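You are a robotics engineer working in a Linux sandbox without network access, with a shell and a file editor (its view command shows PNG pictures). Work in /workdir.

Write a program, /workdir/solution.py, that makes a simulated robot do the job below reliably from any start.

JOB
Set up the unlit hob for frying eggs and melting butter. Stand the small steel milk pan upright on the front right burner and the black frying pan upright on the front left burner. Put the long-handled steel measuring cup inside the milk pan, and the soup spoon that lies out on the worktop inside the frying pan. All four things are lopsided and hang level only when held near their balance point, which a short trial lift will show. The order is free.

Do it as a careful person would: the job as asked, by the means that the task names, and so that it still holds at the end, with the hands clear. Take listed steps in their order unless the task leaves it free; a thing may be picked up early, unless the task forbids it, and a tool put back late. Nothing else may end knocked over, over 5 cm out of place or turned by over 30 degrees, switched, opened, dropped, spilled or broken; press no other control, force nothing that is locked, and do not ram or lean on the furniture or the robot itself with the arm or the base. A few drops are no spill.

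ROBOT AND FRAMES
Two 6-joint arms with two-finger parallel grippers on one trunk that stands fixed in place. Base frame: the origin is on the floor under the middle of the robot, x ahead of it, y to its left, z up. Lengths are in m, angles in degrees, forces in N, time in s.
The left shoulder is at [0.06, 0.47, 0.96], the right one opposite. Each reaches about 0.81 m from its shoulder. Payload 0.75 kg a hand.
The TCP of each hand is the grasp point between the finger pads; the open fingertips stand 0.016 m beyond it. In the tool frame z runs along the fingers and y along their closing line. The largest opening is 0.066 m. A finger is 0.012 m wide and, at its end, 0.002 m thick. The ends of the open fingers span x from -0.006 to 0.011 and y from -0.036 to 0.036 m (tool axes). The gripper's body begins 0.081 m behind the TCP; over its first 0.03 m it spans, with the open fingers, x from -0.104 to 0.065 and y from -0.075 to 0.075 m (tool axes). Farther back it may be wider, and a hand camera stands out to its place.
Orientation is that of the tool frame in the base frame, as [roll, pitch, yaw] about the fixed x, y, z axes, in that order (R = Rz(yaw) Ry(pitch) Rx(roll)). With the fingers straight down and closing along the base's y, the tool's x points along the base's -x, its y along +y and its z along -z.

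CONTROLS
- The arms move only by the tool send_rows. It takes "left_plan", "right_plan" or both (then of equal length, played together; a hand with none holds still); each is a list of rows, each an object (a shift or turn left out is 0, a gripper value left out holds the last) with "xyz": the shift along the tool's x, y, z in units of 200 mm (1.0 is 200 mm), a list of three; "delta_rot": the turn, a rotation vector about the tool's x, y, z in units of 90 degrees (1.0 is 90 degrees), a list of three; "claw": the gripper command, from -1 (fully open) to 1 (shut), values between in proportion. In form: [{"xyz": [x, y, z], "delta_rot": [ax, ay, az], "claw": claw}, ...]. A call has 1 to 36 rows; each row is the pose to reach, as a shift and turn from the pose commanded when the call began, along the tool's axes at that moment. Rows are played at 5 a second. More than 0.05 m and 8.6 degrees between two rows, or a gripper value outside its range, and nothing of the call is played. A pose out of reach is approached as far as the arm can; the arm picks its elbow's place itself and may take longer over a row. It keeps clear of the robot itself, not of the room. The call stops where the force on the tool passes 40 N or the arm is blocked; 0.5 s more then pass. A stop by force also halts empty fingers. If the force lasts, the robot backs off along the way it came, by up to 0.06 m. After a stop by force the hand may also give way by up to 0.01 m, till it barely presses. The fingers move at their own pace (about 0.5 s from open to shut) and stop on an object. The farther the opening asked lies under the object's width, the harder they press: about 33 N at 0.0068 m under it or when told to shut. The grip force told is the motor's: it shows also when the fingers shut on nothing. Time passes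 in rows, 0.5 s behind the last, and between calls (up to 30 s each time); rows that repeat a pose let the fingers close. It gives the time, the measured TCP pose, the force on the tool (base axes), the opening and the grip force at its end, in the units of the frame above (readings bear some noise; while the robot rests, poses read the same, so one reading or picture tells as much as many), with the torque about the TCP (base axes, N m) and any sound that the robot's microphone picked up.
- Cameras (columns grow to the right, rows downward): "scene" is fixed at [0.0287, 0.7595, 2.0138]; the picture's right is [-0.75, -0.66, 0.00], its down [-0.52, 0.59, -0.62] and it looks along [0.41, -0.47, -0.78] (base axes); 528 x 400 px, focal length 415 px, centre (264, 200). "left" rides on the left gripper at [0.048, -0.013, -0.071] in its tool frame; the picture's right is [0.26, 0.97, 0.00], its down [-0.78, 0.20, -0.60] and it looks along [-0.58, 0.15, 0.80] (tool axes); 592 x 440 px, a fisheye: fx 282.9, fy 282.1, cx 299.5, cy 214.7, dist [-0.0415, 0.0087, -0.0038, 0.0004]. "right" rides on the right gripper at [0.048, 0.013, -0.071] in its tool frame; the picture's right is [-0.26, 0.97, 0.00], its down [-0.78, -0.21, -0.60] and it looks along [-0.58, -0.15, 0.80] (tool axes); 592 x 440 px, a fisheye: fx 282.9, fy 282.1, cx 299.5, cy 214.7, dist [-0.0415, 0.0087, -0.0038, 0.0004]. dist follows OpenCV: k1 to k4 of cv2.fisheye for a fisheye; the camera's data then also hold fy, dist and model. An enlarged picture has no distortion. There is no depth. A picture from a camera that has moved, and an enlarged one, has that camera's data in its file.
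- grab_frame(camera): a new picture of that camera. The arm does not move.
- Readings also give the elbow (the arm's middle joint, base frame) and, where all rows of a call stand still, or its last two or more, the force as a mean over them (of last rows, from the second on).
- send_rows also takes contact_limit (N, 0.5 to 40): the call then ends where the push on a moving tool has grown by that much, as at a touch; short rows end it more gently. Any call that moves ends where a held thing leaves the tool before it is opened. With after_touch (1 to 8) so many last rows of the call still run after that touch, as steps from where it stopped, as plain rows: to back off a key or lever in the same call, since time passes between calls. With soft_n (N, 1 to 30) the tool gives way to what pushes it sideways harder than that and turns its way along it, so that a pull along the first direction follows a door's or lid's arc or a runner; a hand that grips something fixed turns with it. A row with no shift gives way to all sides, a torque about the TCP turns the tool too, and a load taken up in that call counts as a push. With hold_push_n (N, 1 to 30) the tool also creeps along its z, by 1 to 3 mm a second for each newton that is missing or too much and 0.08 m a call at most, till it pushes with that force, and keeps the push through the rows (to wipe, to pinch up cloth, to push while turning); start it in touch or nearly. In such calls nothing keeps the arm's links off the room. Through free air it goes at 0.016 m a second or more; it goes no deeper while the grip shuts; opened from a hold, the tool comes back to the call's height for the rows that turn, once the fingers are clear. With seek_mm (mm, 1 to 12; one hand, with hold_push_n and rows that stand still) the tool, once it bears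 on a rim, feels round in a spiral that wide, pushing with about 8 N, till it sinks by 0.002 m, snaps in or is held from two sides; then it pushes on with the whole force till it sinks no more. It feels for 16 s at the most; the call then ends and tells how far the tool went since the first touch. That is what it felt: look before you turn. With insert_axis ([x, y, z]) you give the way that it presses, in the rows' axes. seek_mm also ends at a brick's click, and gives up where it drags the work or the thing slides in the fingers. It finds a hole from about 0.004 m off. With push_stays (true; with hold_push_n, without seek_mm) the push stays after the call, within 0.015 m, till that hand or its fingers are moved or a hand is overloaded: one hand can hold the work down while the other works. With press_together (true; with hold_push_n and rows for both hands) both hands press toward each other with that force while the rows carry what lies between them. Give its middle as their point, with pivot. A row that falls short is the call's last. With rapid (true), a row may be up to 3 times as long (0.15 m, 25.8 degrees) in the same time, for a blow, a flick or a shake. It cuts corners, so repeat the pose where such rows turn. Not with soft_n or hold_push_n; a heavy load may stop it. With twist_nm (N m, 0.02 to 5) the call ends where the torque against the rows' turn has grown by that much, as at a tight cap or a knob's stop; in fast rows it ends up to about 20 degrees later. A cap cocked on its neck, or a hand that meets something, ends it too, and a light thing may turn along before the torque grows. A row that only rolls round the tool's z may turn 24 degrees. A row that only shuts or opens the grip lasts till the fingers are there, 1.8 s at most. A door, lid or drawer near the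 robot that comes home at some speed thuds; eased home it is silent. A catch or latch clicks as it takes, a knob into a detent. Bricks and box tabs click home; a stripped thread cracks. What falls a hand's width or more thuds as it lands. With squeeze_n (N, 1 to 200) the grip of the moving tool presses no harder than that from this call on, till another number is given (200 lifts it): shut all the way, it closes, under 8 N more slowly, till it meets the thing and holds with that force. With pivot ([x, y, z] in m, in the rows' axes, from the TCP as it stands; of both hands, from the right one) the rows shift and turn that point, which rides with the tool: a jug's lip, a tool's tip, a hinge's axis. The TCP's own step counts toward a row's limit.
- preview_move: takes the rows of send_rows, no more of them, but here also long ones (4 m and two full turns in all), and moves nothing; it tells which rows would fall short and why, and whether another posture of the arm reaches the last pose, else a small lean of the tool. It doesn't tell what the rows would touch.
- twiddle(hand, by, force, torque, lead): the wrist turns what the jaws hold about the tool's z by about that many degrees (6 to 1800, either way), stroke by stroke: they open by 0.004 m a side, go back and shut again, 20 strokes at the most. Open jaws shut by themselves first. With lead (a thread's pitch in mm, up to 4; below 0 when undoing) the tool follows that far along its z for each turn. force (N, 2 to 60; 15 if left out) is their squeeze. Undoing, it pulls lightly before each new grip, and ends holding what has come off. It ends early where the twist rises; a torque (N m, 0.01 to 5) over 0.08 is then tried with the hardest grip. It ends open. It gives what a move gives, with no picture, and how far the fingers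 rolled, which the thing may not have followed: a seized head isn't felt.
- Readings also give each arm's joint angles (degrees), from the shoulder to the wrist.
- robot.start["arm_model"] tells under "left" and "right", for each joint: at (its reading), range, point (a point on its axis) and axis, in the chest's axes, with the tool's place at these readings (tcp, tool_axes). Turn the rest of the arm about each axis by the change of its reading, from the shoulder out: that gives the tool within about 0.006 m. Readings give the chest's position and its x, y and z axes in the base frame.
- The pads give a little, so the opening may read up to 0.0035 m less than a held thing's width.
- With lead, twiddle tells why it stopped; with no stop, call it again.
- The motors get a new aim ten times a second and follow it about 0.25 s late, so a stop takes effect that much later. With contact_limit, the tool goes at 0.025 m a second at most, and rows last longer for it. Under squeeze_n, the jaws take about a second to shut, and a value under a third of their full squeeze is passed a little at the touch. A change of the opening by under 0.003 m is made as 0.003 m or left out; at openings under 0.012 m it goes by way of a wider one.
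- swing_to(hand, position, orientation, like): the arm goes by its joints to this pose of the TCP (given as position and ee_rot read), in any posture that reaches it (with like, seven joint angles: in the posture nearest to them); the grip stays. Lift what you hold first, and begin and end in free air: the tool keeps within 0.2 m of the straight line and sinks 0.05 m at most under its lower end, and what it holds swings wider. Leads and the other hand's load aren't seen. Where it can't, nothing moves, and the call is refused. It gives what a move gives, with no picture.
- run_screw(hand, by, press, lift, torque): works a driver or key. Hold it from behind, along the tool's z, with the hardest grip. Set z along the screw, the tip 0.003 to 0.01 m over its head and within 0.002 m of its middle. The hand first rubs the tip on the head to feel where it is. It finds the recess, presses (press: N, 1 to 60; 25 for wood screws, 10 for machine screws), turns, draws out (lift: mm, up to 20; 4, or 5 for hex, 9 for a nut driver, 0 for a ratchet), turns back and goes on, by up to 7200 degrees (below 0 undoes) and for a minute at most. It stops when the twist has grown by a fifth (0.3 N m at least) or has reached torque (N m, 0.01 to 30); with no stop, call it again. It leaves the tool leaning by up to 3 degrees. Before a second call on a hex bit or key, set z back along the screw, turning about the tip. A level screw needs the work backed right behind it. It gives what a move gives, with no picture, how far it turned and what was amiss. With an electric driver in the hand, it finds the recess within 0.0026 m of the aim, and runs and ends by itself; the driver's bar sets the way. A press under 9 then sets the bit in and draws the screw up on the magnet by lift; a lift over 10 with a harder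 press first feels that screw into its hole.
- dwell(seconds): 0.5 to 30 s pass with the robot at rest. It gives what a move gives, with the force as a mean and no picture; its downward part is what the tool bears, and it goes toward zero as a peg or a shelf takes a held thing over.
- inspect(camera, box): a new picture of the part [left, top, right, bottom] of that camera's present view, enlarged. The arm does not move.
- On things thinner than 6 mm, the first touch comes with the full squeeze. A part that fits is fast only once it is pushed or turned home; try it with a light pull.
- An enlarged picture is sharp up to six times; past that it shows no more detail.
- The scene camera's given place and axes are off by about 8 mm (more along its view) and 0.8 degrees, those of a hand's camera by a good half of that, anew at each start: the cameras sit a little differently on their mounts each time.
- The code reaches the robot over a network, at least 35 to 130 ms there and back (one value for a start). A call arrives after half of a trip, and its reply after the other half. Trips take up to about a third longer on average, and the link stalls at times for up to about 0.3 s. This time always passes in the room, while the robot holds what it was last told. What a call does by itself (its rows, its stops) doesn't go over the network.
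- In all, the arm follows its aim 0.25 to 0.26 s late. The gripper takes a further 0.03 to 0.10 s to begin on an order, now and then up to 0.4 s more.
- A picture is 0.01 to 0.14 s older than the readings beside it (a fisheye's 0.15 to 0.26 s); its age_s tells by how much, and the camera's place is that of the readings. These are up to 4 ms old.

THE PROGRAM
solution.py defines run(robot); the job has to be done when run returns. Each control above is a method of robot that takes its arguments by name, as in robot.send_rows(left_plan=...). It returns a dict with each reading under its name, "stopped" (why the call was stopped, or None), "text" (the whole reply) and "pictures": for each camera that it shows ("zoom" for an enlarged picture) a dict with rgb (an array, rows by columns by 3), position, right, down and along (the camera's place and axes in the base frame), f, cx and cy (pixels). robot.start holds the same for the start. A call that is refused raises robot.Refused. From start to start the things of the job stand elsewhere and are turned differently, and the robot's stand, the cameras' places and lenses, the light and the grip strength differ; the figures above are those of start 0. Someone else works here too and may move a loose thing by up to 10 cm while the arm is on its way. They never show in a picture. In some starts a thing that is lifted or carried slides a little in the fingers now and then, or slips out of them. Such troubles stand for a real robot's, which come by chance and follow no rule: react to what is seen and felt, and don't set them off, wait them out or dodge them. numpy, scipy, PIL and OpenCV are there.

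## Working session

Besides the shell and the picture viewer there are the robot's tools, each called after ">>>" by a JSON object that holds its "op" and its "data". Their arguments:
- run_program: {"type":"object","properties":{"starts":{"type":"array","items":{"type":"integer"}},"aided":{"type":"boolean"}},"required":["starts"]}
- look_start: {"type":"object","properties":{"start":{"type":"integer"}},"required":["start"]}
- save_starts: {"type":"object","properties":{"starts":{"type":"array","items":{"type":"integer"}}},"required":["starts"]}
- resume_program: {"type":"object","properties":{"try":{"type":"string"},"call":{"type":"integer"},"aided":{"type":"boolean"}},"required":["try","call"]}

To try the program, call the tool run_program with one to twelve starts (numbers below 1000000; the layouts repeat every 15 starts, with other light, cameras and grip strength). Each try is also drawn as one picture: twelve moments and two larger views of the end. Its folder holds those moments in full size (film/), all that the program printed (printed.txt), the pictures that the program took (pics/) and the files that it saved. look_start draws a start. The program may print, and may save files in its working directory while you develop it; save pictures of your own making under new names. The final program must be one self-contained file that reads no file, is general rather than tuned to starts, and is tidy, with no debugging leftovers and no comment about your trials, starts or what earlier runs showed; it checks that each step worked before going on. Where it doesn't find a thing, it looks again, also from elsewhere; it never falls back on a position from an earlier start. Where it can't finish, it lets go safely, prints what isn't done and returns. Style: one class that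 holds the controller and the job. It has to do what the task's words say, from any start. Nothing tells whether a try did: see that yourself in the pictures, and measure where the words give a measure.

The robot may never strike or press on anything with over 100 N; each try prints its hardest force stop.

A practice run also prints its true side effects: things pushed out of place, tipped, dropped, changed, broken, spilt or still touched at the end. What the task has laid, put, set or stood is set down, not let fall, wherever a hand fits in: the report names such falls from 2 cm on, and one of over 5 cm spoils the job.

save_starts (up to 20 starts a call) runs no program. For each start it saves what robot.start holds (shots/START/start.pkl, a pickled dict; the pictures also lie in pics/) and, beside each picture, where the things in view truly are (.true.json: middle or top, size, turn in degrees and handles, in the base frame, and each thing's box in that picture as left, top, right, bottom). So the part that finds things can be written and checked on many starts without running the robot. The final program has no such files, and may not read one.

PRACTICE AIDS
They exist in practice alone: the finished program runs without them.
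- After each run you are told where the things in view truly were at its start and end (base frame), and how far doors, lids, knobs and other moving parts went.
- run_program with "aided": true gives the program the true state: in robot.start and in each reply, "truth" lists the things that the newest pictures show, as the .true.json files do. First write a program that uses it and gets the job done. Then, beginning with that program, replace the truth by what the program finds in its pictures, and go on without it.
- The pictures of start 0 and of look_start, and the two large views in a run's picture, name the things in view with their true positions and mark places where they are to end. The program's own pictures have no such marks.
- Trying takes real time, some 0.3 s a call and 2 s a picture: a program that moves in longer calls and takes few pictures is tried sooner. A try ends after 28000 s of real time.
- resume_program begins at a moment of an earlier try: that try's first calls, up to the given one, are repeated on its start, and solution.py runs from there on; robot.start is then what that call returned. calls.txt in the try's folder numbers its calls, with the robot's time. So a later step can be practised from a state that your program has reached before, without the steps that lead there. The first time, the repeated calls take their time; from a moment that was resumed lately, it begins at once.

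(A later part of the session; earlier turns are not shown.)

```bash
cd /workdir; cat src/b_core.py; cat src/trace.py src/dev_tools.py src/e_run.py src/provoke.py src/prov_roll.py
```

```text
class HobJob:
    """The controller of both arms and the job that they do."""

    def __init__(self, robot):
        self.robot = robot
        self.reading = robot.start
        self.outlines = {name: thing_outline(shape) for name, shape in SHAPES.items()}
        self.grasps = all_grasps()
        self.things = {}                # the last seen pose of each thing
        self.in_doubt = set(SHAPES)     # the things that may not be there any more
        self.load = None                # the thing that is gripped
        self.hob = None
        self.scene_error = np.zeros(6)
        self.speckle_map = None
        self.sidesteps = {hand: cycle(SIDESTEPS) for hand in SIDE}
        self.aim = {hand: self.read_pose(hand) for hand in SIDE}
        # Per arm: six joint offsets, the camera's error on its mount, the shift of its foot.
        self.arm_error = {hand: np.zeros(15) for hand in SIDE}
        self.fixes = {hand: [] for hand in SIDE}
        # Per joint: the lead of its aim in the middle of its friction.
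        self.idle_lead = {hand: np.zeros(6) for hand in SIDE}

    # ------------------------------------------------------------ the scene camera

    def scene_view(self, box):
        view = make_view(self.robot.inspect(camera="scene", box=box)["pictures"]["zoom"])
        view.pose = nudge(view.pose, self.scene_error)
        self.hide_arms(view)
        return view

    def hide_arms(self, view):
        cube = np.array(np.meshgrid(*[(-1, 1)] * 3)).reshape(3, -1).T
        for hand in SIDE:
            pose, elbow = self.true_pose(hand), self.reading[hand + "_elbow"]
            wrist, gripper = backed(pose, HAND_LENGTH)[:3, 3], backed(pose, 0.1)[:3, 3]
            for ends in ((SHOULDER[hand], elbow), (elbow, wrist), (wrist, gripper)):
                hide(view, np.vstack([end + 0.035 * cube for end in ends]))
            hide(view, apply(pose, cube * (0.08, 0.04, 0.015) - (0.02, 0, 0.095)))
            for finger in apply(pose, finger_sections(self.opening(hand))):
                hide(view, finger.reshape(-1, 3))

    def scene_close_up(self, points):
        """An enlarged scene picture around these points, or nothing if they are out of view."""
        whole = make_view(self.robot.start["pictures"]["scene"])
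        pixels = project(whole, points, nudge(whole.pose, self.scene_error))
        frame = np.array(whole.grey.shape[::-1])
        middle = (pixels.min(axis=0) + pixels.max(axis=0)) / 2
        if (middle < 0).any() or (middle > frame).any():
            return []
        half = frame * np.clip((np.ptp(pixels, axis=0) / frame).max() * 1.15, 0.2, 1.0) / 2
        middle = np.clip(middle, half, frame - half)
        return [self.scene_view([int(v) for v in np.r_[middle - half, middle + half]])]

    def scene_mosaic(self, zoom=3):
        """The whole scene picture, enlarged tile by tile and evened out in brightness."""
        mosaic = make_view(self.robot.grab_frame(camera="scene")["pictures"]["scene"])
        rows, columns = mosaic.grey.shape
        coarse = cv2.resize(mosaic.grey, None, fx=zoom, fy=zoom, interpolation=cv2.INTER_LINEAR)
        mosaic.pose = nudge(mosaic.pose, self.scene_error)
        mosaic.focal, mosaic.centre = mosaic.focal * zoom, (mosaic.centre + 0.5) * zoom - 0.5
        mosaic.grey, mosaic.clear = coarse.copy(), np.ones_like(coarse)
        for top in np.linspace(0, rows - rows / zoom, zoom).round().astype(int).tolist():
            for left in np.linspace(0, columns - columns / zoom, zoom).round().astype(int).tolist():
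                tile = self.scene_view([left, top, left + columns // zoom, top + rows // zoom])
                scale = mosaic.focal / tile.focal
                shift = mosaic.centre - scale * tile.centre - (zoom * left, zoom * top)
                place = np.s_[zoom * top:zoom * top + rows, zoom * left:zoom * left + columns]
                fine = cv2.warpAffine(tile.grey, np.c_[np.diag(scale), shift],
                                      coarse[place].shape[::-1], borderMode=cv2.BORDER_REPLICATE)
                mosaic.grey[place] = fine + blur(coarse[place] - fine, 8)
        self.hide_arms(mosaic)
        return mosaic

    def find_hob(self, view):
        """Fits the hob to the scene view and corrects that camera by it; tells if that worked."""
        outline = hob_outline()
        fits = [fit_hob(view, outline, scale) for scale in np.linspace(0.96, 1.05, 10)]
        score, camera, hob = max(fits, key=lambda fit: fit[0])
        if score >= 0.35:
            self.scene_error, self.hob, view.pose = gap(view.pose, camera), hob, camera
        return score >= 0.35

    def side_of(self, name):
        """Two corners of the worktop, from the hob's middle to the end of a hand's reach."""
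        x, y = self.hob[:2, 3]
        right, left = sorted((y, SIDE[HAND[name]] * 0.95))
        return np.r_[x + COUNTER_FRONT, right], np.r_[x + 0.25, left]

    def map_worktop(self, view):
        """Keeps the worktop's speckle, without the hob and what looks most like the pans."""
        view = copy_view(view, clear=view.clear.copy())
        front, back, half = HOB_PLATE
        hide(view, apply(self.hob, [(x, y, z) for x in (front, back) for y in (-half, half)
                                    for z in (0, GRATE - WORKTOP)]))
        for name in HOLDER.values():
            shape, worktop = SHAPES[name], make_pose(WORKTOP * UP)
            for _, place in ring_candidates([view], shape, *self.side_of(name), worktop)[:1]:
                hide(view, apply(place, np.r_[circle(*shape["rim"]), circle(*shape["floor"])]))
        self.speckle_map = speckle(view, MAP_CORNER, MAP_SIZE)
        front_row = int((self.hob[0, 3] + COUNTER_FRONT - MAP_CORNER[0]) / MAP_STEP)
        self.speckle_map[:max(front_row, 0)] = 0

    # ------------------------------------------------------------ where the hands truly are

    def read_pose(self, hand):
        rotation = Rotation.from_euler("xyz", self.reading[hand + "_ee_rot"], degrees=True)
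        return make_pose(self.reading[hand + "_position"], rotation.as_matrix())

    def opening(self, hand):
        return self.reading[hand + "_grip_width"]

    def true_pose(self, hand):
        pose = self.read_pose(hand)
        return nudge(pose, error_model(hand, pose) @ self.arm_error[hand])

    def as_read(self, hand, pose):
        """What the arm reads when its hand truly has this pose."""
        read = pose
        for _ in range(2):
            read = nudge(pose, -error_model(hand, read) @ self.arm_error[hand])
        return read

    def lag(self, hand):
        """How far the aim leads the hand; the soft joints turn it into force."""
        return gap(self.read_pose(hand), self.aim[hand])

    def match_speckle(self, view, reach):
        """Spots of the worktop where a view shows them, and where the map has them within reach."""
        half, cells = 14, 380
        padded, height = np.pad(self.speckle_map, cells), view.pose[2, 3] - WORKTOP
        below = view.pose[:2, 3] + 0.3 * height * view.pose[:2, 2]
        first = ((below - MAP_CORNER) / MAP_STEP).astype(int) - cells // 2
        first = np.clip(first, 50 - cells, np.array(MAP_SIZE) - 50)
        corner = MAP_CORNER + first * MAP_STEP
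        pattern, span = speckle(view, corner, (cells, cells)), 2 * (half + reach) + 1
        seen, mapped = [], []
        for i, j in product(range(half, cells - half, half), repeat=2):
            spot = corner + MAP_STEP * np.array([i, j])
            patch = pattern[i - half:i + half + 1, j - half:j + half + 1]
            if (patch == 0).mean() > 0.3 or np.linalg.norm(spot - view.pose[:2, 3]) > 2.5 * height:
                continue
            row, column = first + (i, j) + cells - half - reach
            shift = best_shift(padded[row:row + span, column:column + span], patch)
            if shift is not None:
                seen.append(np.r_[spot, WORKTOP])
                mapped.append(np.r_[spot + MAP_STEP * shift, WORKTOP])
        return np.array(seen), np.array(mapped)

    def locate_camera(self, view):
        """The pose of a hand's camera from the worktop's speckle, or None if too little is seen."""
        slack, best = np.r_[[0.02] * 3, [0.06] * 3], np.zeros(6)

        def errors(trial):
            return project(view, mapped[agree], nudge(view.pose, trial * slack)) - pixels[agree]

        def misfit(trial):
            return np.r_[2 * soften(errors(trial).ravel(), 0.7), trial]

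        for reach in (36, 6, 3):
            guess = copy_view(view, pose=nudge(view.pose, best * slack))
            seen, mapped = self.match_speckle(guess, reach)
            if len(seen) < 12:
                return None
            _, inliers = cv2.estimateAffine2D(1000 * seen[:, :2], 1000 * mapped[:, :2],
                                              ransacReprojThreshold=4, maxIters=5000)
            agree, pixels = inliers.ravel() > 0, project(guess, seen)
            best = least_squares(misfit, best).x
        good = np.linalg.norm(errors(best), axis=1) < 1.0
        return nudge(view.pose, best * slack) if good.sum() >= 40 and good.mean() > 0.7 else None

    def hand_view(self, hand, calibrate=False):
        """A new picture of a hand's camera at its true pose, with the fingers masked."""
        view = make_view(self.robot.grab_frame(camera=hand)["pictures"][hand])
        view.given, view.model = view.pose, error_model(hand, self.read_pose(hand), view.pose)
        view = self.corrected(hand, view)
        rows, columns = np.indices(view.grey.shape)
        off_centre = np.hypot(columns - view.centre[0], rows - view.centre[1])
        view.clear[off_centre > 0.98 * view.focal[0]] = 0
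        for finger in apply(self.true_pose(hand), finger_sections(self.opening(hand))):
            for k in range(len(FINGER) - 1):
                hide(view, finger[k:k + 2].reshape(-1, 3))
        view.clear = cv2.erode(view.clear, np.ones((9, 9)))
        located = self.locate_camera(view) if calibrate else None
        if located is not None:
            self.fixes[hand].append((view.model, gap(view.given, located)))
            self.fit_arm(hand)
        return self.corrected(hand, view)

    def corrected(self, hand, view):
        """A view of a hand's camera, posed by all that is known of the arm's errors by now."""
        return copy_view(view, pose=nudge(view.given, view.model @ self.arm_error[hand]))

    def fit_arm(self, hand):
        """Fits an arm's errors to all the places at which its camera has located itself."""
        slack = np.r_[[np.radians(2.0)] * 6, [0.005] * 3, [np.radians(0.5)] * 3, 0.01, 0.01, 0.002]
        noise = np.r_[[0.0007] * 3, [np.radians(0.15)] * 3]
        rows = np.vstack([model * slack / noise[:, None] for model, _ in self.fixes[hand]])
        wanted = np.concatenate([error / noise for _, error in self.fixes[hand]])
        start = np.linalg.solve(rows.T @ rows + np.eye(len(slack)), rows.T @ wanted)
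        best = least_squares(lambda trial: np.r_[soften(rows @ trial - wanted, 4.0), trial], start)
        self.arm_error[hand] = best.x * slack

    # ------------------------------------------------------------ moving

    def swing(self, hand, pose):
        """A free move by the joints, for an empty hand high up; if refused, the hand stays."""
        if pose[0, 3] * self.read_pose(hand)[0, 3] < 0:    # round the inner side of the shoulder
            self.swing_straight(hand, hand_pose((0.12, SIDE[hand] * 0.20, 1.15), -78 * SIDE[hand]))
        self.swing_straight(hand, pose)

    def swing_straight(self, hand, pose):
        angles = Rotation.from_matrix(pose[:3, :3]).as_euler("xyz", degrees=True)
        try:
            self.reading = self.robot.swing_to(hand=hand, position=pose[:3, 3].tolist(),
                                               orientation=angles.tolist(), like=EASY_POSTURE)
        except self.robot.Refused:
            return
        self.aim[hand] = self.read_pose(hand) if self.reading["stopped"] else pose

    def play(self, hand, poses):
        """Plays poses to aim at as rows; returns why the arm was stopped, or None."""
        for first in range(0, len(poses), 36):
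            batch, back = poses[first:first + 36], np.linalg.inv(self.aim[hand])
            steps = [gap(np.eye(4), back @ pose) / ROW_UNITS for pose in batch]
            rows = [{"xyz": step[:3].tolist(), "delta_rot": step[3:].tolist()} for step in steps]
            self.reading = self.robot.send_rows(**{hand + "_plan": rows})
            if self.reading["stopped"]:
                self.aim[hand] = self.read_pose(hand)
                return self.reading["stopped"]
            self.aim[hand] = batch[-1]
        return None

    def trace(self, hand, aims, speed):
        """Leads the aim through these poses, easing in and out; `speed` is the mean, in m/s."""
        aims = [self.aim[hand], *aims]
        marks = np.r_[0, np.cumsum(step_lengths(aims, 0.3) + 1e-9)]
        count = int(ROW_RATE * marks[-1] / speed) + 1
        eased = (1 - np.cos(np.pi * np.arange(1, count + 1) / count)) / 2
        poses = []
        for place in np.interp(marks[-1] * eased, marks, np.arange(len(marks))):
            k = min(int(place), len(aims) - 2)
            poses.append(nudge(aims[k], (place - k) * gap(aims[k], aims[k + 1])))
        return self.play(hand, poses)

    def follow(self, hand, poses, speed):
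        """Takes the true hand along a way, aiming high enough for it not to sag under it."""
        lag = self.lag(hand)
        lag[:3] = max(lag[2], 0.012) * UP
        return self.trace(hand, [nudge(self.as_read(hand, pose), lag) for pose in poses], speed)

    def correct(self, hand, error):
        """Moves the hand a little; a joint that turns back is first led through its friction."""
        joints = error_model(hand, self.read_pose(hand))[:, :6]
        lead, wanted = np.linalg.lstsq(joints, np.c_[self.lag(hand), error], rcond=1e-3)[0].T
        self.idle_lead[hand] = np.clip(self.idle_lead[hand], lead - FRICTION, lead + FRICTION)
        extra = self.idle_lead[hand] + FRICTION * np.sign(wanted) - lead
        ready = nudge(self.aim[hand], joints @ (extra * (np.abs(wanted) > np.radians(0.2))))
        return self.trace(hand, [ready, nudge(ready, error)], 0.06)

    def move(self, hand, target, tolerance=0.003, patience=np.inf):
        """Takes the true hand a short way to a pose; returns why it fell short, or None.

        It corrects what the soft joints leave. If the hand stands still through corrections of
        more than `patience` in all, it is touching something, and these are taken back.
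        """
        error, unfollowed = gap(self.true_pose(hand), target), np.zeros(6)
        for _ in range(6):
            if max(np.linalg.norm(error[:3]), 0.1 * np.linalg.norm(error[3:])) < tolerance:
                break
            if self.correct(hand, 0.9 * error):
                return self.reading["stopped"]
            before, error = error, gap(self.true_pose(hand), target)
            still = np.linalg.norm(before[:3] - error[:3]) < 0.0015
            unfollowed = still * (unfollowed + 0.9 * before)
            if np.linalg.norm(unfollowed[:3]) > patience:
                self.trace(hand, [nudge(self.aim[hand], -unfollowed)], 0.06)
                return "blocked" if np.linalg.norm(error[:3]) > 0.005 else None
        return None

    def grip(self, hand, opening, rows=2):
        claw = 1 - 2 * opening / FULL_OPENING
        self.reading = self.robot.send_rows(**{hand + "_plan": [{"claw": claw}] * rows})

    def park(self, hand):
        """Swings an arm behind its shoulder, where it hides nothing from the scene camera."""
        self.swing(hand, hand_pose((-0.29, SIDE[hand] * 0.34, 1.17), -160 * SIDE[hand]))

import traceback
class Traced(HobJob):
    depth = 0
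    def W(s):
        b = s.robot.truth.get('front left burner')
        if b is None or s.hob is None: return None
        return s.hob @ np.linalg.inv(make_pose([b['top'][0], b['top'][1] - 0.225, WORKTOP]))
    def err(s, name):
        t = s.robot.truth.get(name); W = s.W()
        if t is None or W is None or name not in s.things: return ''
        p = s.things[name]; c = apply(p, np.r_[-np.array(OFF[name][:2]) * (-1 if name == 'soup spoon' else 1), HALF[name]])
        dy = np.degrees(wrap(yaw_of(np.linalg.inv(W) @ p) - np.radians(t['yaw'] + (180 if name == 'soup spoon' else 0))))
        return 'err %s yaw %.1f tilt %.1f/%s truth %s' % (np.round(1000 * (c - apply(W, t['centre'])), 1).tolist(), dy, tilt_of(p), t['tilt'], t['centre'] + [t['yaw']] + t['foot_top_z'])
    def state(s, hand):
        r = s.reading
        return '#%d t %.0f at %s lag %s F %s open %.4f' % (len(s.robot.log) - 1, r['t'], np.round(s.true_pose(hand)[:3, 3], 4).tolist(), mm(s.lag(hand)), r[hand + '_contact_force'], s.opening(hand))
    def play(s, hand, poses, **k):
        r = HobJob.play(s, hand, poses, **k); say('      play', len(poses), s.state(hand), r or ''); 
        if r: print('STOP', s.reading['t'], r[:70])
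        return r
    def let_go(s, hand, opening):
        s.robot.inspect(camera='scene', box=[0, 0, 528, 400])
        for n, t in s.robot.truth.items():
            if HAND.get(n) == hand: say('  before opening', n, t['centre'], t['yaw'], 'tilt', t['tilt'], s.state(hand))
        HobJob.let_go(s, hand, opening)
    def grip(s, hand, opening, rows=2):
        HobJob.grip(s, hand, opening, rows); say('      grip', opening, s.state(hand))
    def plan(s, name):
        p = HobJob.plan(s, name)
        if p is None: say('PLAN', name, None); print('no plan', name); return p
        c = p.grasp.contact
        say('PLAN', name, 'r %.3f az %4.0f tilt %2.0f' % (np.hypot(*c[:2]), np.degrees(np.arctan2(c[1], c[0])), 180 - tilt_of(p.grasp.pose)), 'yaw %4.0f>%4.0f' % (np.degrees(yaw_of(s.things[name])), np.degrees(yaw_of(p.goal))), 'cost %.2f' % p.cost)
        return p
    def fit_arm(s, hand):
        m, e = s.fixes[hand][-1]; before = e - m @ s.arm_error[hand]; HobJob.fit_arm(s, hand)
        say('    fix', len(s.fixes[hand]), mm(before), 'mount', mm(s.arm_error[hand][6:12]))
    def keep(s, kind, name, views, prior, extra=None):
        small = [SimpleNamespace(**{**vars(v), 'grey': v.grey.astype(np.float16), 'clear': v.clear > 0.5, 'edges': None}) for v in views]
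        FITS.append(dict(kind=kind, name=name, views=small, prior=prior, n=len(s.robot.log) - 1, truth=s.robot.truth.get(name), W=s.W(), hand=s.true_pose(HAND[name]), things=dict(s.things), hob=s.hob, extra=extra))
    def glance(s, name, *a):
        v = HobJob.glance(s, name, *a); s.keep('track' if not s.load else 'held' if s.load.name == name else 'still', name, v, s.things[name], s.load and dict(vars(s.load))); return v
FITS = []
SCORES = []
def _wrap_score(f):
    def g(*a):
        v = f(*a); SCORES.append(round(v, 2)); return v
    return g
visible_score = _wrap_score(visible_score)
_so = search_outline
def search_outline(*a, **k):
    r = _so(*a, **k); SCORES.append([round(x[0], 2) for x in r]); return r
def _wrap(n):
    def f(s, *a):
        name = a[0] if a and isinstance(a[0], str) else s.load.name
        if n in ('reach', 'lift', 'carry', 'set_down', 'look_for', 'try_to_place', 'give_up_load'): say(' >', n, name)
        if n == 'search': s.keep('search', name, a[1] if len(a[1]) < 4 else [], s.things.get(name), a[2:])
        SCORES.clear(); t0 = time.process_time()
        r = getattr(HobJob, n)(s, *a)
        ok = r is None or bool(r)
        say('  <', n, name, 'ok' if ok else 'FAIL', list(SCORES), '#%d' % (len(s.robot.log) - 1), s.err(name), 'slide %.0f droop %s' % (1000 * apply(s.load.held - s.load.gripped, s.load.grasp.contact)[2], np.degrees(s.droop()).round().tolist()) if s.load else '', 'cpu %.1f' % (time.process_time() - t0))
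        if not ok and n != 'try_to_place': print('fail', n, name, 't', round(s.reading['t']))
        SCORES.clear()
        return r
    setattr(Traced, n, f)
for n in ('search', 'track', 'firmly_held', 'reach', 'lift', 'carry', 'set_down', 'look_for', 'try_to_place', 'stands_still', 'give_up_load'): _wrap(n)
HALF = {'frying pan': 0.038, 'milk pan': 0.049, 'measuring cup': 0.026, 'soup spoon': 0.009}
def PICK(name, grasps): return grasps
def run(robot):
    rec = Recorder(robot)
    try: Traced(rec).run()
    except Exception: print(traceback.format_exc()[-900:]); say(traceback.format_exc())
    finally: dump(rec); pickle.dump(FITS, open('fits.pkl', 'wb'))


# ======== development only ========
import pickle, time
class Recorder:
    def __init__(s, robot):
        s.r = robot; s.start = robot.start; s.Refused = robot.Refused; s.log = [('start', {}, robot.start)]; s.truth = {}
        s.note(robot.start)
    def note(s, r):
        for t in r.get('truth', []) or []: s.truth[t['name']] = t
    def __getattr__(s, n):
        def f(**k):
            r = getattr(s.r, n)(**k); s.log.append((n, k, r)); s.note(r); return r
        return f
LOG = []
def say(*a):
    LOG.append(' '.join(str(np.round(x, 4).tolist()) if isinstance(x, (np.ndarray, float, np.floating)) else str(x) for x in a))
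def dump(rec):
    pickle.dump(rec.log, open('log.pkl', 'wb')); open('say.txt', 'w').write('\n'.join(LOG) + '\n')
OFF = {'frying pan': (-0.0775, 0, 0), 'milk pan': (-0.075, 0.0035, 0), 'measuring cup': (-0.0425, 0, 0), 'soup spoon': (0.0645, 0, 0)}
def truth_pose(t):
    p = level_pose(*t['centre'][:2], t['foot_top_z'][0], np.radians(t['yaw'])) @ make_pose(OFF[t['name']])
    return p @ level_pose(0, 0, 0, np.pi) if t['name'] == 'soup spoon' else p
def mm(step): return '[' + ' '.join('%.1f' % v for v in step[:3] * 1000) + ' | ' + ' '.join('%.1f' % v for v in np.degrees(step[3:])) + ']'
def wrap(angle):
    return (angle + np.pi) % (2 * np.pi) - np.pi


def run(robot):
    HobJob(robot).run()

class Provoked(Traced):
    done = None
    def follow(s, hand, poses, speed):
        r = Traced.follow(s, hand, poses, speed)
        if s.done is None: s.done = set(); s.rng = np.random.default_rng(int(1e4 * abs(s.robot.start['left_position'][1] + s.robot.start['right_position'][0]))); s.share = dict(zip(SHAPES, s.rng.uniform(0.15, 1.0, 4)))
        if s.load and s.load.name not in s.done:
            n = s.load.name; p = s.true_pose(hand) @ s.load.held
            d = abs(apply(np.linalg.inv(s.hob), p[:3, 3])[1]) - 0.332
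            if n not in HOLDER and d < s.share[n] * SHAPES[n]['floor'][0] + 0.01:
                s.done.add(n); say('PROVOKE', n, 'd %.3f z %.3f' % (d, p[2, 3])); print('provoke', n, 'd %.3f z %.3f' % (d, p[2, 3]))
                s.grip(hand, 0.012 if n == 'milk pan' else 0.02, 5); s.grip(hand, 0, 4)
        return r
    def try_to_place(s, name):
        if name in HOLDER: raise Done()
        return Traced.try_to_place(s, name)
    def serve(s, hand):
        try: Traced.serve(s, hand)
        except Done:
            s.rise(hand); s.park(hand)
            if hand == 'right': raise
class Done(Exception): pass
def run(robot):
    rec = Recorder(robot)
    try: Provoked(rec).run()
    except Done: pass
    except Exception: print(traceback.format_exc()[-900:]); say(traceback.format_exc())
    finally: dump(rec); pickle.dump(FITS, open('fits.pkl', 'wb'))

_serve = HobJob.serve
FORCE = False
def serve(s, hand):
    s.robot.start = dict(s.robot.start, pictures=s.robot.grab_frame(camera='scene')['pictures'])
    if FORCE: s.in_doubt.add('soup spoon')
    _serve(s, hand)
    raise SystemError
Traced.serve = serve
_run = Traced.run
def trun(s):
    try: _run(s)
    except SystemError: pass
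Traced.run = trun

GO = [0]
_lift = Traced.lift
def lift(s, *a):
    GO[0] += 1; return _lift(s, *a)
Traced.lift = lift
def pinches(s):
    y = s.true_pose('left')[1, 3]
    return HobJob.pinches(s) and not (y < 0.553 if GO[0] == 1 else y < 0.36 and GO[0] == 2)
Traced.pinches = pinches
```

```bash
cd /workdir; ls runs | tail -8; ls runs/*031* ; d=$(ls -d runs/*031*1089* 2>/dev/null | head -1); echo $d; sed -n 1,140p $d/say.txt | cut -c1-260
```

```text
030_start1085
030_start1089
030_start62
030_start69
031_start1085
031_start1089
031_start62
031_start69
runs/031_start1085:
calls.txt
film
film.png
fits.pkl
log.pkl
pics
printed.txt
say.txt
solution.py

runs/031_start1089:
calls.txt
film
film.png
fits.pkl
log.pkl
pics
printed.txt
say.txt
solution.py

runs/031_start62:
calls.txt
film
film.png
fits.pkl
log.pkl
pics
printed.txt
say.txt
solution.py

runs/031_start69:
calls.txt
film
film.png
fits.pkl
log.pkl
pics
printed.txt
say.txt
solution.py
runs/031_start1089
    fix 1 [-25.5 -0.0 3.9 | 4.6 -4.0 -1.0] mount [3.2 -1.6 0.8 | -0.4 -0.2 0.0]
    fix 2 [-6.4 16.3 -2.6 | -0.8 0.2 0.6] mount [6.2 -1.5 -3.0 | 0.1 -0.6 0.0]
    fix 3 [1.2 4.1 3.0 | 0.3 -0.1 1.8] mount [9.5 -2.7 -5.8 | 0.2 -0.4 0.0]
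    fix 4 [-1.6 5.9 -2.1 | 0.4 0.4 -0.6] mount [9.6 -1.6 -7.1 | 0.2 -0.4 0.1]
    fix 5 [-1.2 -2.8 -3.4 | -0.1 -0.2 0.3] mount [10.3 -0.4 -6.4 | 0.2 -0.4 0.0]
  < search frying pan ok [[0.58, 0.24, 0.24], [0.43, 0.39, 0.38]] #25 err [0.2, 0.8, 0.0] yaw -0.1 tilt 0.0/0 truth [0.5, 0.547, 0.948, 90.0, 0.91, 0.986]  cpu 6.3
  < search soup spoon ok [[0.6, 0.22, 0.3], [0.47, 0.44, 0.44]] #25 err [-1.5, 0.8, 0.0] yaw 1.0 tilt 0.0/0 truth [0.298, 0.609, 0.919, -79.0, 0.91, 0.928]  cpu 5.1
 > try_to_place frying pan
PLAN frying pan r 0.110 az   35 tilt 33 yaw   90>  90 cost 0.78
 > reach frying pan
      grip 0.028 #26 t 40 at [0.3775, 0.4537, 1.1232] lag [0.5 0.3 3.5 | -0.0 -0.6 0.0] F [-4.2, 0.1, -1.1] open 0.0279
      play 14 #27 t 43 at [0.4029, 0.5941, 1.0028] lag [0.8 0.4 -0.1 | -0.2 -0.2 0.3] F [2.8, 1.9, 6.6] open 0.0279 
      play 2 #28 t 44 at [0.4036, 0.5949, 0.9866] lag [0.4 -0.4 0.5 | -0.2 -0.3 0.1] F [1.5, 2.9, 7.3] open 0.0279 
      play 1 #29 t 45 at [0.4035, 0.5937, 0.9857] lag [0.0 -0.2 9.2 | 0.7 -1.2 0.1] F [10.9, 7.2, 2.5] open 0.0279 
      play 1 #30 t 46 at [0.4034, 0.5937, 0.9857] lag [0.4 0.5 14.2 | 1.3 -1.8 0.2] F [2.3, 0.4, -6.2] open 0.0279 
      play 1 #31 t 46 at [0.4026, 0.5939, 0.9883] lag [1.2 0.9 16.1 | 1.6 -2.2 0.0] F [2.5, 2.0, -5.9] open 0.0279 
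  < track frying pan ok [0.65] #33 err [-1.0, -0.5, 2.3] yaw 0.5 tilt 0.0/0 truth [0.5, 0.547, 0.948, 90.0, 0.91, 0.986]  cpu 0.1
      play 2 #34 t 48 at [0.4081, 0.5836, 0.9778] lag [0.9 -1.8 10.4 | 0.8 -1.9 0.2] F [11.5, 10.8, 2.2] open 0.0279 
      play 2 #35 t 49 at [0.41, 0.5809, 0.9746] lag [0.9 -1.4 1.6 | -0.3 -0.5 0.0] F [1.7, 2.9, 5.2] open 0.0279 
      play 3 #36 t 50 at [0.4174, 0.5689, 0.9523] lag [0.5 -1.6 -0.3 | -0.4 -0.3 0.0] F [2.6, 3.3, 7.4] open 0.0279 
      play 1 #37 t 51 at [0.4183, 0.5681, 0.9488] lag [0.6 -1.2 -0.1 | -0.2 -0.1 0.2] F [0.5, 1.9, 6.0] open 0.0279 
  < track frying pan ok [0.67] #39 err [-1.3, -1.2, 1.6] yaw 0.2 tilt 0.0/0 truth [0.5, 0.547, 0.948, 90.0, 0.91, 0.986]  cpu 0.1
      play 2 #40 t 52 at [0.421, 0.563, 0.9382] lag [1.0 -1.4 0.1 | -0.3 -0.2 0.1] F [2.0, 2.1, 7.1] open 0.0279 
  < reach frying pan ok [] #40 err [-1.3, -1.2, 1.6] yaw 0.2 tilt 0.0/0 truth [0.5, 0.547, 0.948, 90.0, 0.91, 0.986]  cpu 0.4
 > lift frying pan
      grip 0 #41 t 53 at [0.4216, 0.562, 0.9368] lag [0.4 -0.6 1.3 | 0.4 -0.3 -0.4] F [1.7, 1.8, 7.3] open 0.0033
      play 3 #42 t 54 at [0.417, 0.5624, 0.9451] lag [5.4 0.1 26.2 | 1.4 -3.6 0.3] F [-0.6, -0.6, -16.4] open 0.0033 
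      play 2 #43 t 56 at [0.4184, 0.5636, 0.9619] lag [4.3 -0.7 26.0 | 1.5 -3.7 0.2] F [0.5, 0.6, -17.7] open 0.0033 
  < firmly_held frying pan ok [0.62, 0.41, 0.62, 0.4, 0.56] #45 err [-1.5, -1.2, 1.7] yaw 0.4 tilt 1.1/2 truth [0.498, 0.544, 0.971, 87.0, 0.928, 1.013] slide -0 droop [-0.0, 0.0, 4.0] cpu 0.5
  < lift frying pan ok [] #45 err [-1.5, -1.2, 1.7] yaw 0.4 tilt 1.1/2 truth [0.498, 0.544, 0.971, 87.0, 0.928, 1.013] slide -0 droop [-0.0, 0.0, 4.0] cpu 0.5
 > carry frying pan
      play 3 #46 t 57 at [0.4176, 0.5481, 0.9998] lag [2.8 -2.8 26.1 | 1.0 -3.5 -0.1] F [0.7, 0.5, -16.3] open 0.0033 
  < firmly_held frying pan ok [0.6] #48 err [-0.5, -0.7, 2.7] yaw 1.5 tilt 0.8/1 truth [0.497, 0.529, 1.01, 87.0, 0.97, 1.05] slide -1 droop [-1.0, 1.0, 3.0] cpu 0.1
      play 3 #49 t 59 at [0.4268, 0.5137, 1.0151] lag [-1.4 -5.4 15.6 | 0.5 -2.4 -0.8] F [14.6, 10.4, -0.3] open 0.0057 
  < firmly_held frying pan FAIL [0.21, 0.23, 0.24, 0.18, 0.27, 0.21, 0.3, 0.26, 0.28, 0.19, 0.21, 0.09, 0.16] #51 err [-8.8, 7.1, 38.0] yaw 4.7 tilt 1.2/15 truth [0.514, 0.486, 0.992, 84.0, 0.895, 1.089] slide -1 droop [-1.0, 1.0, 3.0] cpu 1.1
      play 3 #52 t 61 at [0.4304, 0.4913, 1.0055] lag [-0.2 -19.8 17.9 | -0.8 -2.8 -2.0] F [13.1, 19.2, 1.4] open 0.0039 
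  < firmly_held frying pan ok [0.32, 0.33, 0.43, 0.24, 0.42, 0.29, 0.28, 0.29, 0.16, 0.19, 0.25, 0.2, 0.18] #54 err [-4.3, -9.9, 30.5] yaw 5.0 tilt 1.2/11 truth [0.518, 0.464, 0.985, 86.0, 0.904, 1.067] slide 0 droop [-0.0, -0.0, 2.0] cpu 1.2
      play 3 #55 t 64 at [0.4344, 0.4549, 1.0062] lag [2.8 -21.3 22.0 | -1.3 -3.6 -2.4] F [-3.3, 19.5, -6.1] open 0.0045 
  < firmly_held frying pan ok [0.33, 0.29, 0.45, 0.25, 0.39, 0.38, 0.31, 0.29, 0.27, 0.22, 0.29, 0.2, 0.2] #57 err [11.0, -51.1, 29.6] yaw -2.9 tilt 2.4/11 truth [0.522, 0.432, 0.987, 89.0, 0.905, 1.069] slide 0 droop [-2.0, 0.0, 5.0] cpu 1.2
      play 3 #58 t 66 at [0.4402, 0.4014, 1.0155] lag [0.7 -5.5 14.9 | -0.4 -2.4 -0.1] F [10.8, 2.2, -0.1] open 0.0039 
  < firmly_held frying pan ok [0.33, 0.29, 0.22, 0.25, 0.35, 0.25, 0.34, 0.34, 0.36, 0.19, 0.3, 0.17, 0.23] #60 err [-4.0, -42.9, 24.7] yaw 14.1 tilt 3.3/8 truth [0.541, 0.375, 1.003, 76.0, 0.943, 1.063] slide 1 droop [-3.0, -4.0, 4.0] cpu 1.2
      play 3 #61 t 68 at [0.4423, 0.3617, 1.0128] lag [6.4 -2.6 13.1 | -0.9 -2.1 0.3] F [-16.9, 0.6, -2.6] open 0.0042 
  < firmly_held frying pan ok [0.38, 0.39, 0.25, 0.32, 0.29, 0.28, 0.37, 0.38, 0.3, 0.22, 0.24, 0.13, 0.15] #63 err [3.0, -45.4, 25.4] yaw 10.5 tilt 2.5/10 truth [0.542, 0.336, 0.997, 75.0, 0.923, 1.07] slide -1 droop [-4.0, -0.0, 5.0] cpu 1.3
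      play 4 #64 t 71 at [0.4452, 0.302, 1.0039] lag [5.0 -2.3 16.6 | -0.6 -2.5 0.4] F [-13.2, 4.0, -3.5] open 0.0036 
  < firmly_held frying pan ok [0.49, 0.5, 0.35, 0.39, 0.3, 0.29, 0.4, 0.41, 0.36, 0.2, 0.27, 0.14, 0.17] #66 err [2.1, -47.4, 20.5] yaw 10.5 tilt 2.0/8 truth [0.547, 0.284, 0.993, 80.0, 0.922, 1.063] slide -0 droop [-5.0, 0.0, 4.0] cpu 1.3
      play 2 #67 t 74 at [0.4465, 0.2844, 1.0084] lag [6.4 -2.6 16.1 | -0.9 -2.8 0.2] F [-15.8, 3.9, -2.9] open 0.0036 
  < firmly_held frying pan ok [0.44, 0.47, 0.36, 0.33, 0.31, 0.29, 0.32, 0.34, 0.3, 0.28, 0.21, 0.14, 0.26] #69 err [-2.3, -44.8, 18.1] yaw 15.1 tilt 2.8/7 truth [0.549, 0.266, 0.999, 79.0, 0.935, 1.064] slide 0 droop [-5.0, 0.0, -1.0] cpu 1.2
  < carry frying pan ok [] #69 err [-2.3, -44.8, 18.1] yaw 15.1 tilt 2.8/7 truth [0.549, 0.266, 0.999, 79.0, 0.935, 1.064] slide 0 droop [-5.0, 0.0, -1.0] cpu 8.7
 > set_down frying pan
      play 2 #70 t 76 at [0.4569, 0.2818, 1.0085] lag [5.3 -0.9 15.9 | -0.9 -2.2 0.2] F [-18.1, 2.0, -3.6] open 0.0036 
      play 2 #71 t 77 at [0.4574, 0.2822, 0.9999] lag [2.9 -0.1 8.1 | -0.8 -1.2 0.3] F [1.2, 0.3, 4.4] open 0.0036 
      play 1 #72 t 78 at [0.4576, 0.2821, 0.9954] lag [2.2 0.6 3.1 | -0.6 -0.5 0.6] F [0.9, -0.3, 6.4] open 0.0030 
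      play 1 #73 t 79 at [0.4582, 0.2828, 0.9893] lag [1.1 0.6 2.0 | -0.5 0.1 0.6] F [-3.1, -0.5, 5.2] open 0.0024 
      play 1 #74 t 80 at [0.4578, 0.2832, 0.9873] lag [0.5 0.8 -1.4 | -0.1 0.4 0.7] F [-1.8, 1.2, 6.7] open 0.0024 
      play 1 #75 t 80 at [0.4576, 0.2833, 0.9857] lag [0.1 0.8 -4.7 | 0.0 1.0 0.7] F [2.3, -0.1, 10.0] open 0.0024 
      play 1 #76 t 81 at [0.4571, 0.2832, 0.9834] lag [0.1 1.2 -7.2 | 0.2 1.2 0.9] F [-0.2, 1.0, 12.7] open 0.0027 
      play 1 #77 t 82 at [0.4568, 0.2832, 0.9826] lag [0.4 1.4 -8.7 | 0.3 1.4 1.0] F [-1.8, 1.9, 13.2] open 0.0027 
  < set_down frying pan ok [] #77 err [0.8, -47.2, 1.3] yaw 14.8 tilt 0.7/11 truth [0.555, 0.262, 0.993, 75.0, 0.915, 1.071] slide 0 droop [-5.0, 0.0, -1.0] cpu 0.0
  before opening frying pan [0.555, 0.262, 0.993] 75.0 tilt 11 #78 t 82 at [0.4568, 0.2832, 0.9826] lag [0.4 1.4 -8.7 | 0.3 1.4 1.0] F [-1.8, 1.9, 13.2] open 0.0027
  before opening soup spoon [0.298, 0.609, 0.919] -79.0 tilt 0 #78 t 82 at [0.4568, 0.2832, 0.9826] lag [0.4 1.4 -8.7 | 0.3 1.4 1.0] F [-1.8, 1.9, 13.2] open 0.0027
      grip 0.028 #79 t 83 at [0.4573, 0.2842, 0.9738] lag [-0.0 0.5 0.1 | 0.1 -0.2 0.1] F [1.4, -1.8, 5.4] open 0.0279
      play 7 #80 t 85 at [0.4341, 0.316, 1.018] lag [0.7 0.8 19.3 | -0.7 -2.6 0.1] F [0.8, -1.8, -8.4] open 0.0276 
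  < search frying pan ok [[], [0.48, 0.36, 0.21]] #82 err [22.6, -53.3, 0.0] yaw 0.3 tilt 0.0/0 truth [0.549, 0.269, 0.995, 76.0, 0.957, 1.033]  cpu 0.4
  < try_to_place frying pan ok [] #82 err [22.6, -53.3, 0.0] yaw 0.3 tilt 0.0/0 truth [0.549, 0.269, 0.995, 76.0, 0.957, 1.033]  cpu 10.2
 > try_to_place soup spoon
PLAN soup spoon r 0.050 az    0 tilt 25 yaw  102> 121 cost 0.47
 > reach soup spoon
      grip 0.038 #83 t 87 at [0.4348, 0.3168, 1.0197] lag [-0.1 -0.0 17.5 | -0.3 -2.4 0.1] F [7.4, -2.1, -6.1] open 0.0378
      play 23 #84 t 92 at [0.279, 0.6251, 1.0057] lag [1.8 2.3 2.4 | 0.3 -0.6 -0.1] F [-5.5, -7.3, -0.8] open 0.0378 
      play 2 #85 t 93 at [0.2813, 0.6297, 0.9916] lag [0.5 -0.9 -1.1 | 0.1 0.1 -0.1] F [0.8, 3.2, 7.4] open 0.0378 
  < track soup spoon ok [0.56] #87 err [18.4, -50.9, 2.3] yaw 0.8 tilt 0.0/0 truth [0.298, 0.609, 0.919, -79.0, 0.91, 0.928]  cpu 0.1
      play 3 #88 t 94 at [0.2817, 0.6199, 0.9709] lag [0.1 -2.2 4.4 | 0.8 -0.8 -0.3] F [6.5, 9.7, 3.6] open 0.0378 
      play 3 #89 t 96 at [0.2838, 0.6075, 0.9501] lag [0.4 -2.4 2.2 | 0.5 -0.5 0.0] F [4.5, 7.0, 4.6] open 0.0378 
      play 1 #90 t 97 at [0.2842, 0.6051, 0.9426] lag [0.3 -1.4 0.2 | -0.0 -0.1 0.4] F [1.5, 3.5, 6.5] open 0.0378 
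  < track soup spoon FAIL [0.06] #92 err [9.2, 4.1, 2.3] yaw 0.8 tilt 0.0/0 truth [0.307, 0.554, 0.919, -79.0, 0.91, 0.928]  cpu 0.1
  < reach soup spoon FAIL [] #92 err [9.2, 4.1, 2.3] yaw 0.8 tilt 0.0/0 truth [0.307, 0.554, 0.919, -79.0, 0.91, 0.928]  cpu 0.4
  before opening frying pan [0.549, 0.269, 0.995] 76.0 tilt 0 #93 t 97 at [0.2842, 0.6051, 0.9426] lag [0.3 -1.4 0.2 | -0.0 -0.1 0.4] F [1.5, 3.5, 6.5] open 0.0378
  before opening soup spoon [0.307, 0.554, 0.919] -79.0 tilt 0 #93 t 97 at [0.2842, 0.6051, 0.9426] lag [0.3 -1.4 0.2 | -0.0 -0.1 0.4] F [1.5, 3.5, 6.5] open 0.0378
      grip 0.038 #94 t 98 at [0.2837, 0.6046, 0.9415] lag [0.8 -0.9 1.3 | 0.0 -0.3 0.3] F [2.5, 3.9, 6.7] open 0.0378
      play 7 #95 t 100 at [0.2782, 0.6303, 0.9999] lag [0.4 1.4 12.2 | 1.5 -1.5 -0.2] F [1.1, -1.5, -9.9] open 0.0378 
  < try_to_place soup spoon FAIL [] #95 err [9.2, 4.1, 2.3] yaw 0.8 tilt 0.0/0 truth [0.307, 0.554, 0.919, -79.0, 0.91, 0.928]  cpu 0.6
 > look_for soup spoon
      grip 0.066 #96 t 101 at [0.2781, 0.6309, 1.0013] lag [0.5 0.8 10.9 | 1.4 -1.5 -0.1] F [-1.0, -2.0, -9.0] open 0.0657
      play 17 #97 t 105 at [0.2522, 0.6083, 1.1178] lag [1.1 0.6 4.4 | 0.5 -0.4 0.2] F [-7.2, -3.9, -8.5] open 0.0657 
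    fix 6 [-0.6 2.3 0.1 | -0.2 -0.1 0.2] mount [10.2 0.3 -6.5 | 0.3 -0.4 0.0]
      play 12 #99 t 109 at [0.2673, 0.5851, 1.122] lag [1.3 -0.7 0.1 | 0.1 -0.3 0.4] F [-2.4, -0.1, 3.2] open 0.0657 
    fix 7 [0.4 -0.8 -0.3 | -0.1 0.1 0.4] mount [10.4 0.2 -6.4 | 0.2 -0.3 0.0]
  < search soup spoon ok [[0.74, 0.28, 0.27], [], [0.25]] #101 err [20.2, -52.6, 0.0] yaw 0.6 tilt 0.0/0 truth [0.307, 0.554, 0.919, -79.0, 0.91, 0.928]  cpu 1.3
  < look_for soup spoon ok [] #101 err [20.2, -52.6, 0.0] yaw 0.6 tilt 0.0/0 truth [0.307, 0.554, 0.919, -79.0, 0.91, 0.928]  cpu 2.2
 > try_to_place soup spoon
PLAN soup spoon r 0.050 az    0 tilt 25 yaw  102> 136 cost 0.52
 > reach soup spoon
      grip 0.038 #102 t 112 at [0.2682, 0.5846, 1.1213] lag [0.6 -0.3 0.9 | 0.0 -0.1 0.1] F [-1.1, 1.3, 3.5] open 0.0378
      play 27 #103 t 118 at [0.2909, 0.5728, 1.0041] lag [-0.0 -1.4 -1.1 | -0.1 -0.2 0.0] F [0.3, 2.4, 7.5] open 0.0378 
      play 2 #104 t 119 at [0.29, 0.5708, 0.99] lag [0.6 -0.9 -0.6 | -0.1 -0.2 -0.1] F [1.8, 1.5, 7.4] open 0.0378 
  < track soup spoon ok [0.57] #106 err [17.2, -50.0, 3.1] yaw 0.7 tilt 0.0/0 truth [0.307, 0.554, 0.919, -79.0, 0.91, 0.928]  cpu 0.1
      play 2 #107 t 120 at [0.2884, 0.5638, 0.9721] lag [0.7 -1.5 -0.8 | -0.0 -0.1 -0.2] F [-0.5, 2.3, 6.7] open 0.0378 
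      play 3 #108 t 121 at [0.2911, 0.5519, 0.9465] lag [0.5 -1.4 -0.6 | -0.2 -0.2 0.1] F [1.7, 2.4, 7.2] open 0.0378 
  < track soup spoon ok [0.48] #110 err [16.7, -48.4, 0.8] yaw -0.8 tilt 0.0/0 truth [0.307, 0.554, 0.919, -79.0, 0.91, 0.928]  cpu 0.1
      play 2 #111 t 122 at [0.291, 0.5484, 0.9326] lag [0.8 -1.8 -0.7 | -0.4 -0.1 -0.2] F [1.2, 2.8, 7.6] open 0.0378 
  < reach soup spoon ok [] #111 err [16.7, -48.4, 0.8] yaw -0.8 tilt 0.0/0 truth [0.307, 0.554, 0.919, -79.0, 0.91, 0.928]  cpu 0.4
 > lift soup spoon
      grip 0 #112 t 124 at [0.2909, 0.5469, 0.9317] lag [0.9 -0.4 0.2 | -0.2 0.1 0.1] F [1.1, 2.0, 8.6] open 0.0048
      play 3 #113 t 125 at [0.2898, 0.5459, 0.9517] lag [2.5 1.2 10.9 | 1.4 -1.7 0.0] F [-0.8, 0.7, -11.4] open 0.0048 
      play 1 #114 t 126 at [0.2901, 0.546, 0.9562] lag [2.3 1.1 11.4 | 1.4 -1.7 0.0] F [-1.1, -1.3, -11.2] open 0.0048 
  < firmly_held soup spoon ok [] #114 err [19.6, -49.9, -0.8] yaw -2.4 tilt 1.0/15 truth [0.303, 0.553, 0.944, -77.0, 0.929, 0.959] slide 0 droop [0.0, 0.0, 0.0] cpu 0.0
  < lift soup spoon ok [] #114 err [19.6, -49.9, -0.8] yaw -2.4 tilt 1.0/15 truth [0.303, 0.553, 0.944, -77.0, 0.929, 0.959] slide 0 droop [0.0, 0.0, 0.0] cpu 0.0
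 > carry soup spoon
      play 3 #115 t 127 at [0.3054, 0.5153, 0.973] lag [4.9 0.1 11.3 | 1.2 -2.3 0.3] F [-0.6, 1.7, -8.1] open 0.0048 
  < firmly_held soup spoon ok [] #115 err [19.2, -49.4, -0.7] yaw -2.5 tilt 0.7/15 truth [0.318, 0.522, 0.961, -74.0, 0.944, 0.977] slide 0 droop [0.0, 0.0, 0.0] cpu 0.0
      play 3 #116 t 128 at [0.3259, 0.4847, 0.9801] lag [4.8 0.0 12.0 | 0.8 -2.3 0.3] F [-0.8, 1.0, -8.4] open 0.0048 
  < firmly_held soup spoon ok [] #116 err [19.1, -50.2, -0.6] yaw -2.1 tilt 0.3/16 truth [0.338, 0.492, 0.968, -71.0, 0.951, 0.984] slide 0 droop [0.0, 0.0, 0.0] cpu 0.0
      play 3 #117 t 129 at [0.3466, 0.4548, 0.9925] lag [4.7 -0.8 7.5 | 0.0 -1.6 0.4] F [-8.7, -1.0, -6.2] open 0.0048 
  < firmly_held soup spoon ok [] #117 err [19.3, -50.1, -0.2] yaw -2.2 tilt 1.1/17 truth [0.358, 0.462, 0.98, -68.0, 0.962, 0.997] slide 0 droop [0.0, 0.0, 0.0] cpu 0.0
      play 3 #118 t 131 at [0.3665, 0.4233, 1.003] lag [5.2 -0.4 4.5 | 0.1 -0.9 0.2] F [-13.2, 0.1, -5.0] open 0.0015 
  < firmly_held soup spoon ok [] #118 err [17.4, -52.1, -7.9] yaw -12.7 tilt 0.7/94 truth [0.379, 0.432, 0.998, -54.0, 0.969, 1.026] slide 0 droop [0.0, 0.0, 0.0] cpu 0.0
      play 2 #119 t 132 at [0.3785, 0.4091, 1.0263] lag [3.5 -1.7 5.1 | 0.1 -0.4 0.1] F [-13.2, -0.9, -7.3] open 0.0015 
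  < firmly_held soup spoon ok [] #119 err [17.0, -51.4, -7.6] yaw -12.2 tilt 0.4/94 truth [0.391, 0.417, 1.021, -53.0, 0.993, 1.049] slide 0 droop [0.0, 0.0, 0.0] cpu 0.0
      play 3 #120 t 133 at [0.4005, 0.3788, 1.0532] lag [2.2 -2.5 6.0 | -0.1 -0.5 -0.1] F [-14.8, 0.9, -8.3] open 0.0015 
  < firmly_held soup spoon ok [] #120 err [17.2, -52.0, -7.6] yaw -12.0 tilt 0.2/94 truth [0.412, 0.387, 1.048, -50.0, 1.021, 1.075] slide 0 droop [0.0, 0.0, 0.0] cpu 0.0
      play 3 #121 t 134 at [0.4195, 0.3465, 1.0527] lag [4.0 -1.5 6.2 | 0.0 -1.2 -0.1] F [-14.6, 3.5, -6.8] open 0.0015 
  < firmly_held soup spoon ok [] #121 err [17.3, -52.5, -7.1] yaw -12.0 tilt 0.7/93 truth [0.43, 0.355, 1.047, -47.0, 1.021, 1.074] slide 0 droop [0.0, 0.0, 0.0] cpu 0.0
      play 3 #122 t 135 at [0.4408, 0.3157, 1.0539] lag [3.5 -2.2 6.8 | -0.3 -1.3 0.3] F [-14.9, 4.7, -6.0] open 0.0015 
  < firmly_held soup spoon ok [] #122 err [17.2, -52.5, -6.8] yaw -12.4 tilt 0.4/94 truth [0.451, 0.324, 1.048, -44.0, 1.022, 1.075] slide 0 droop [0.0, 0.0, 0.0] cpu 0.0
      play 3 #123 t 136 at [0.4612, 0.2833, 1.0534] lag [4.0 -1.4 7.3 | -0.3 -1.2 0.2] F [-15.5, 5.4, -6.0] open 0.0015 
  < firmly_held soup spoon ok [] #123 err [17.9, -52.4, -7.4] yaw -12.8 tilt 0.1/94 truth [0.47, 0.291, 1.048, -40.0, 1.02, 1.075] slide 0 droop [0.0, 0.0, 0.0] cpu 0.0
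      play 4 #124 t 138 at [0.4955, 0.2371, 1.0521] lag [1.2 -2.8 8.1 | -0.6 -1.0 0.2] F [-18.4, 7.7, -9.7] open 0.0015 
  < firmly_held soup spoon ok [] #124 err [18.3, -52.1, -6.7] yaw -12.2 tilt 0.4/94 truth [0.503, 0.244, 1.046, -36.0, 1.019, 1.073] slide 0 droop [0.0, 0.0, 0.0] cpu 0.0
      play 3 #125 t 139 at [0.5165, 0.2044, 1.0509] lag [1.2 -1.9 9.1 | -0.5 -0.9 0.0] F [-20.2, 9.2, -10.3] open 0.0015 
  < firmly_held soup spoon ok [] #125 err [18.7, -52.5, -7.0] yaw -12.0 tilt 0.2/93 truth [0.523, 0.211, 1.045, -33.0, 1.017, 1.072] slide 0 droop [0.0, 0.0, 0.0] cpu 0.0
      play 2 #126 t 140 at [0.5275, 0.1893, 1.0486] lag [0.9 -2.8 9.1 | -0.3 -1.1 -0.0] F [-22.3, 12.2, -11.5] open 0.0015 
  < firmly_held soup spoon ok [] #126 err [18.3, -52.8, -6.2] yaw -12.6 tilt 0.2/93 truth [0.534, 0.196, 1.042, -31.0, 1.016, 1.069] slide 0 droop [0.0, 0.0, 0.0] cpu 0.0
  < carry soup spoon ok [] #126 err [18.3, -52.8, -6.2] yaw -12.6 tilt 0.2/93 truth [0.534, 0.196, 1.042, -31.0, 1.016, 1.069] slide 0 droop [0.0, 0.0, 0.0] cpu 0.1
  < stands_still frying pan ok [0.58] #128 err [22.6, -53.3, 0.0] yaw 0.3 tilt 0.0/0 truth [0.549, 0.269, 0.995, 76.0, 0.957, 1.033] slide 0 droop [0.0, 0.0, 0.0] cpu 0.0
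 > set_down soup spoon
      play 2 #129 t 141 at [0.5289, 0.1873, 1.0374] lag [-1.0 -2.2 2.7 | -0.3 -0.8 -0.2] F [5.0, -1.7, 8.3] open 0.0015 
      play 3 #130 t 142 at [0.5285, 0.1862, 1.0185] lag [-2.4 -1.4 17.1 | -0.9 -1.7 -0.4] F [16.5, -7.5, 5.7] open 0.0015 
      play 2 #131 t 143 at [0.5252, 0.1853, 1.0041] lag [-0.5 -0.1 13.7 | -0.8 -1.7 0.3] F [13.9, -7.7, 5.2] open 0.0015 
      play 3 #132 t 144 at [0.5264, 0.1849, 0.9911] lag [1.0 0.3 2.9 | -0.4 -0.8 0.3] F [2.5, -2.7, 7.0] open 0.0015 
      play 1 #133 t 145 at [0.5272, 0.1847, 0.9863] lag [1.2 1.2 2.7 | -0.3 -0.8 0.3] F [6.4, -3.5, 7.4] open 0.0015 
```

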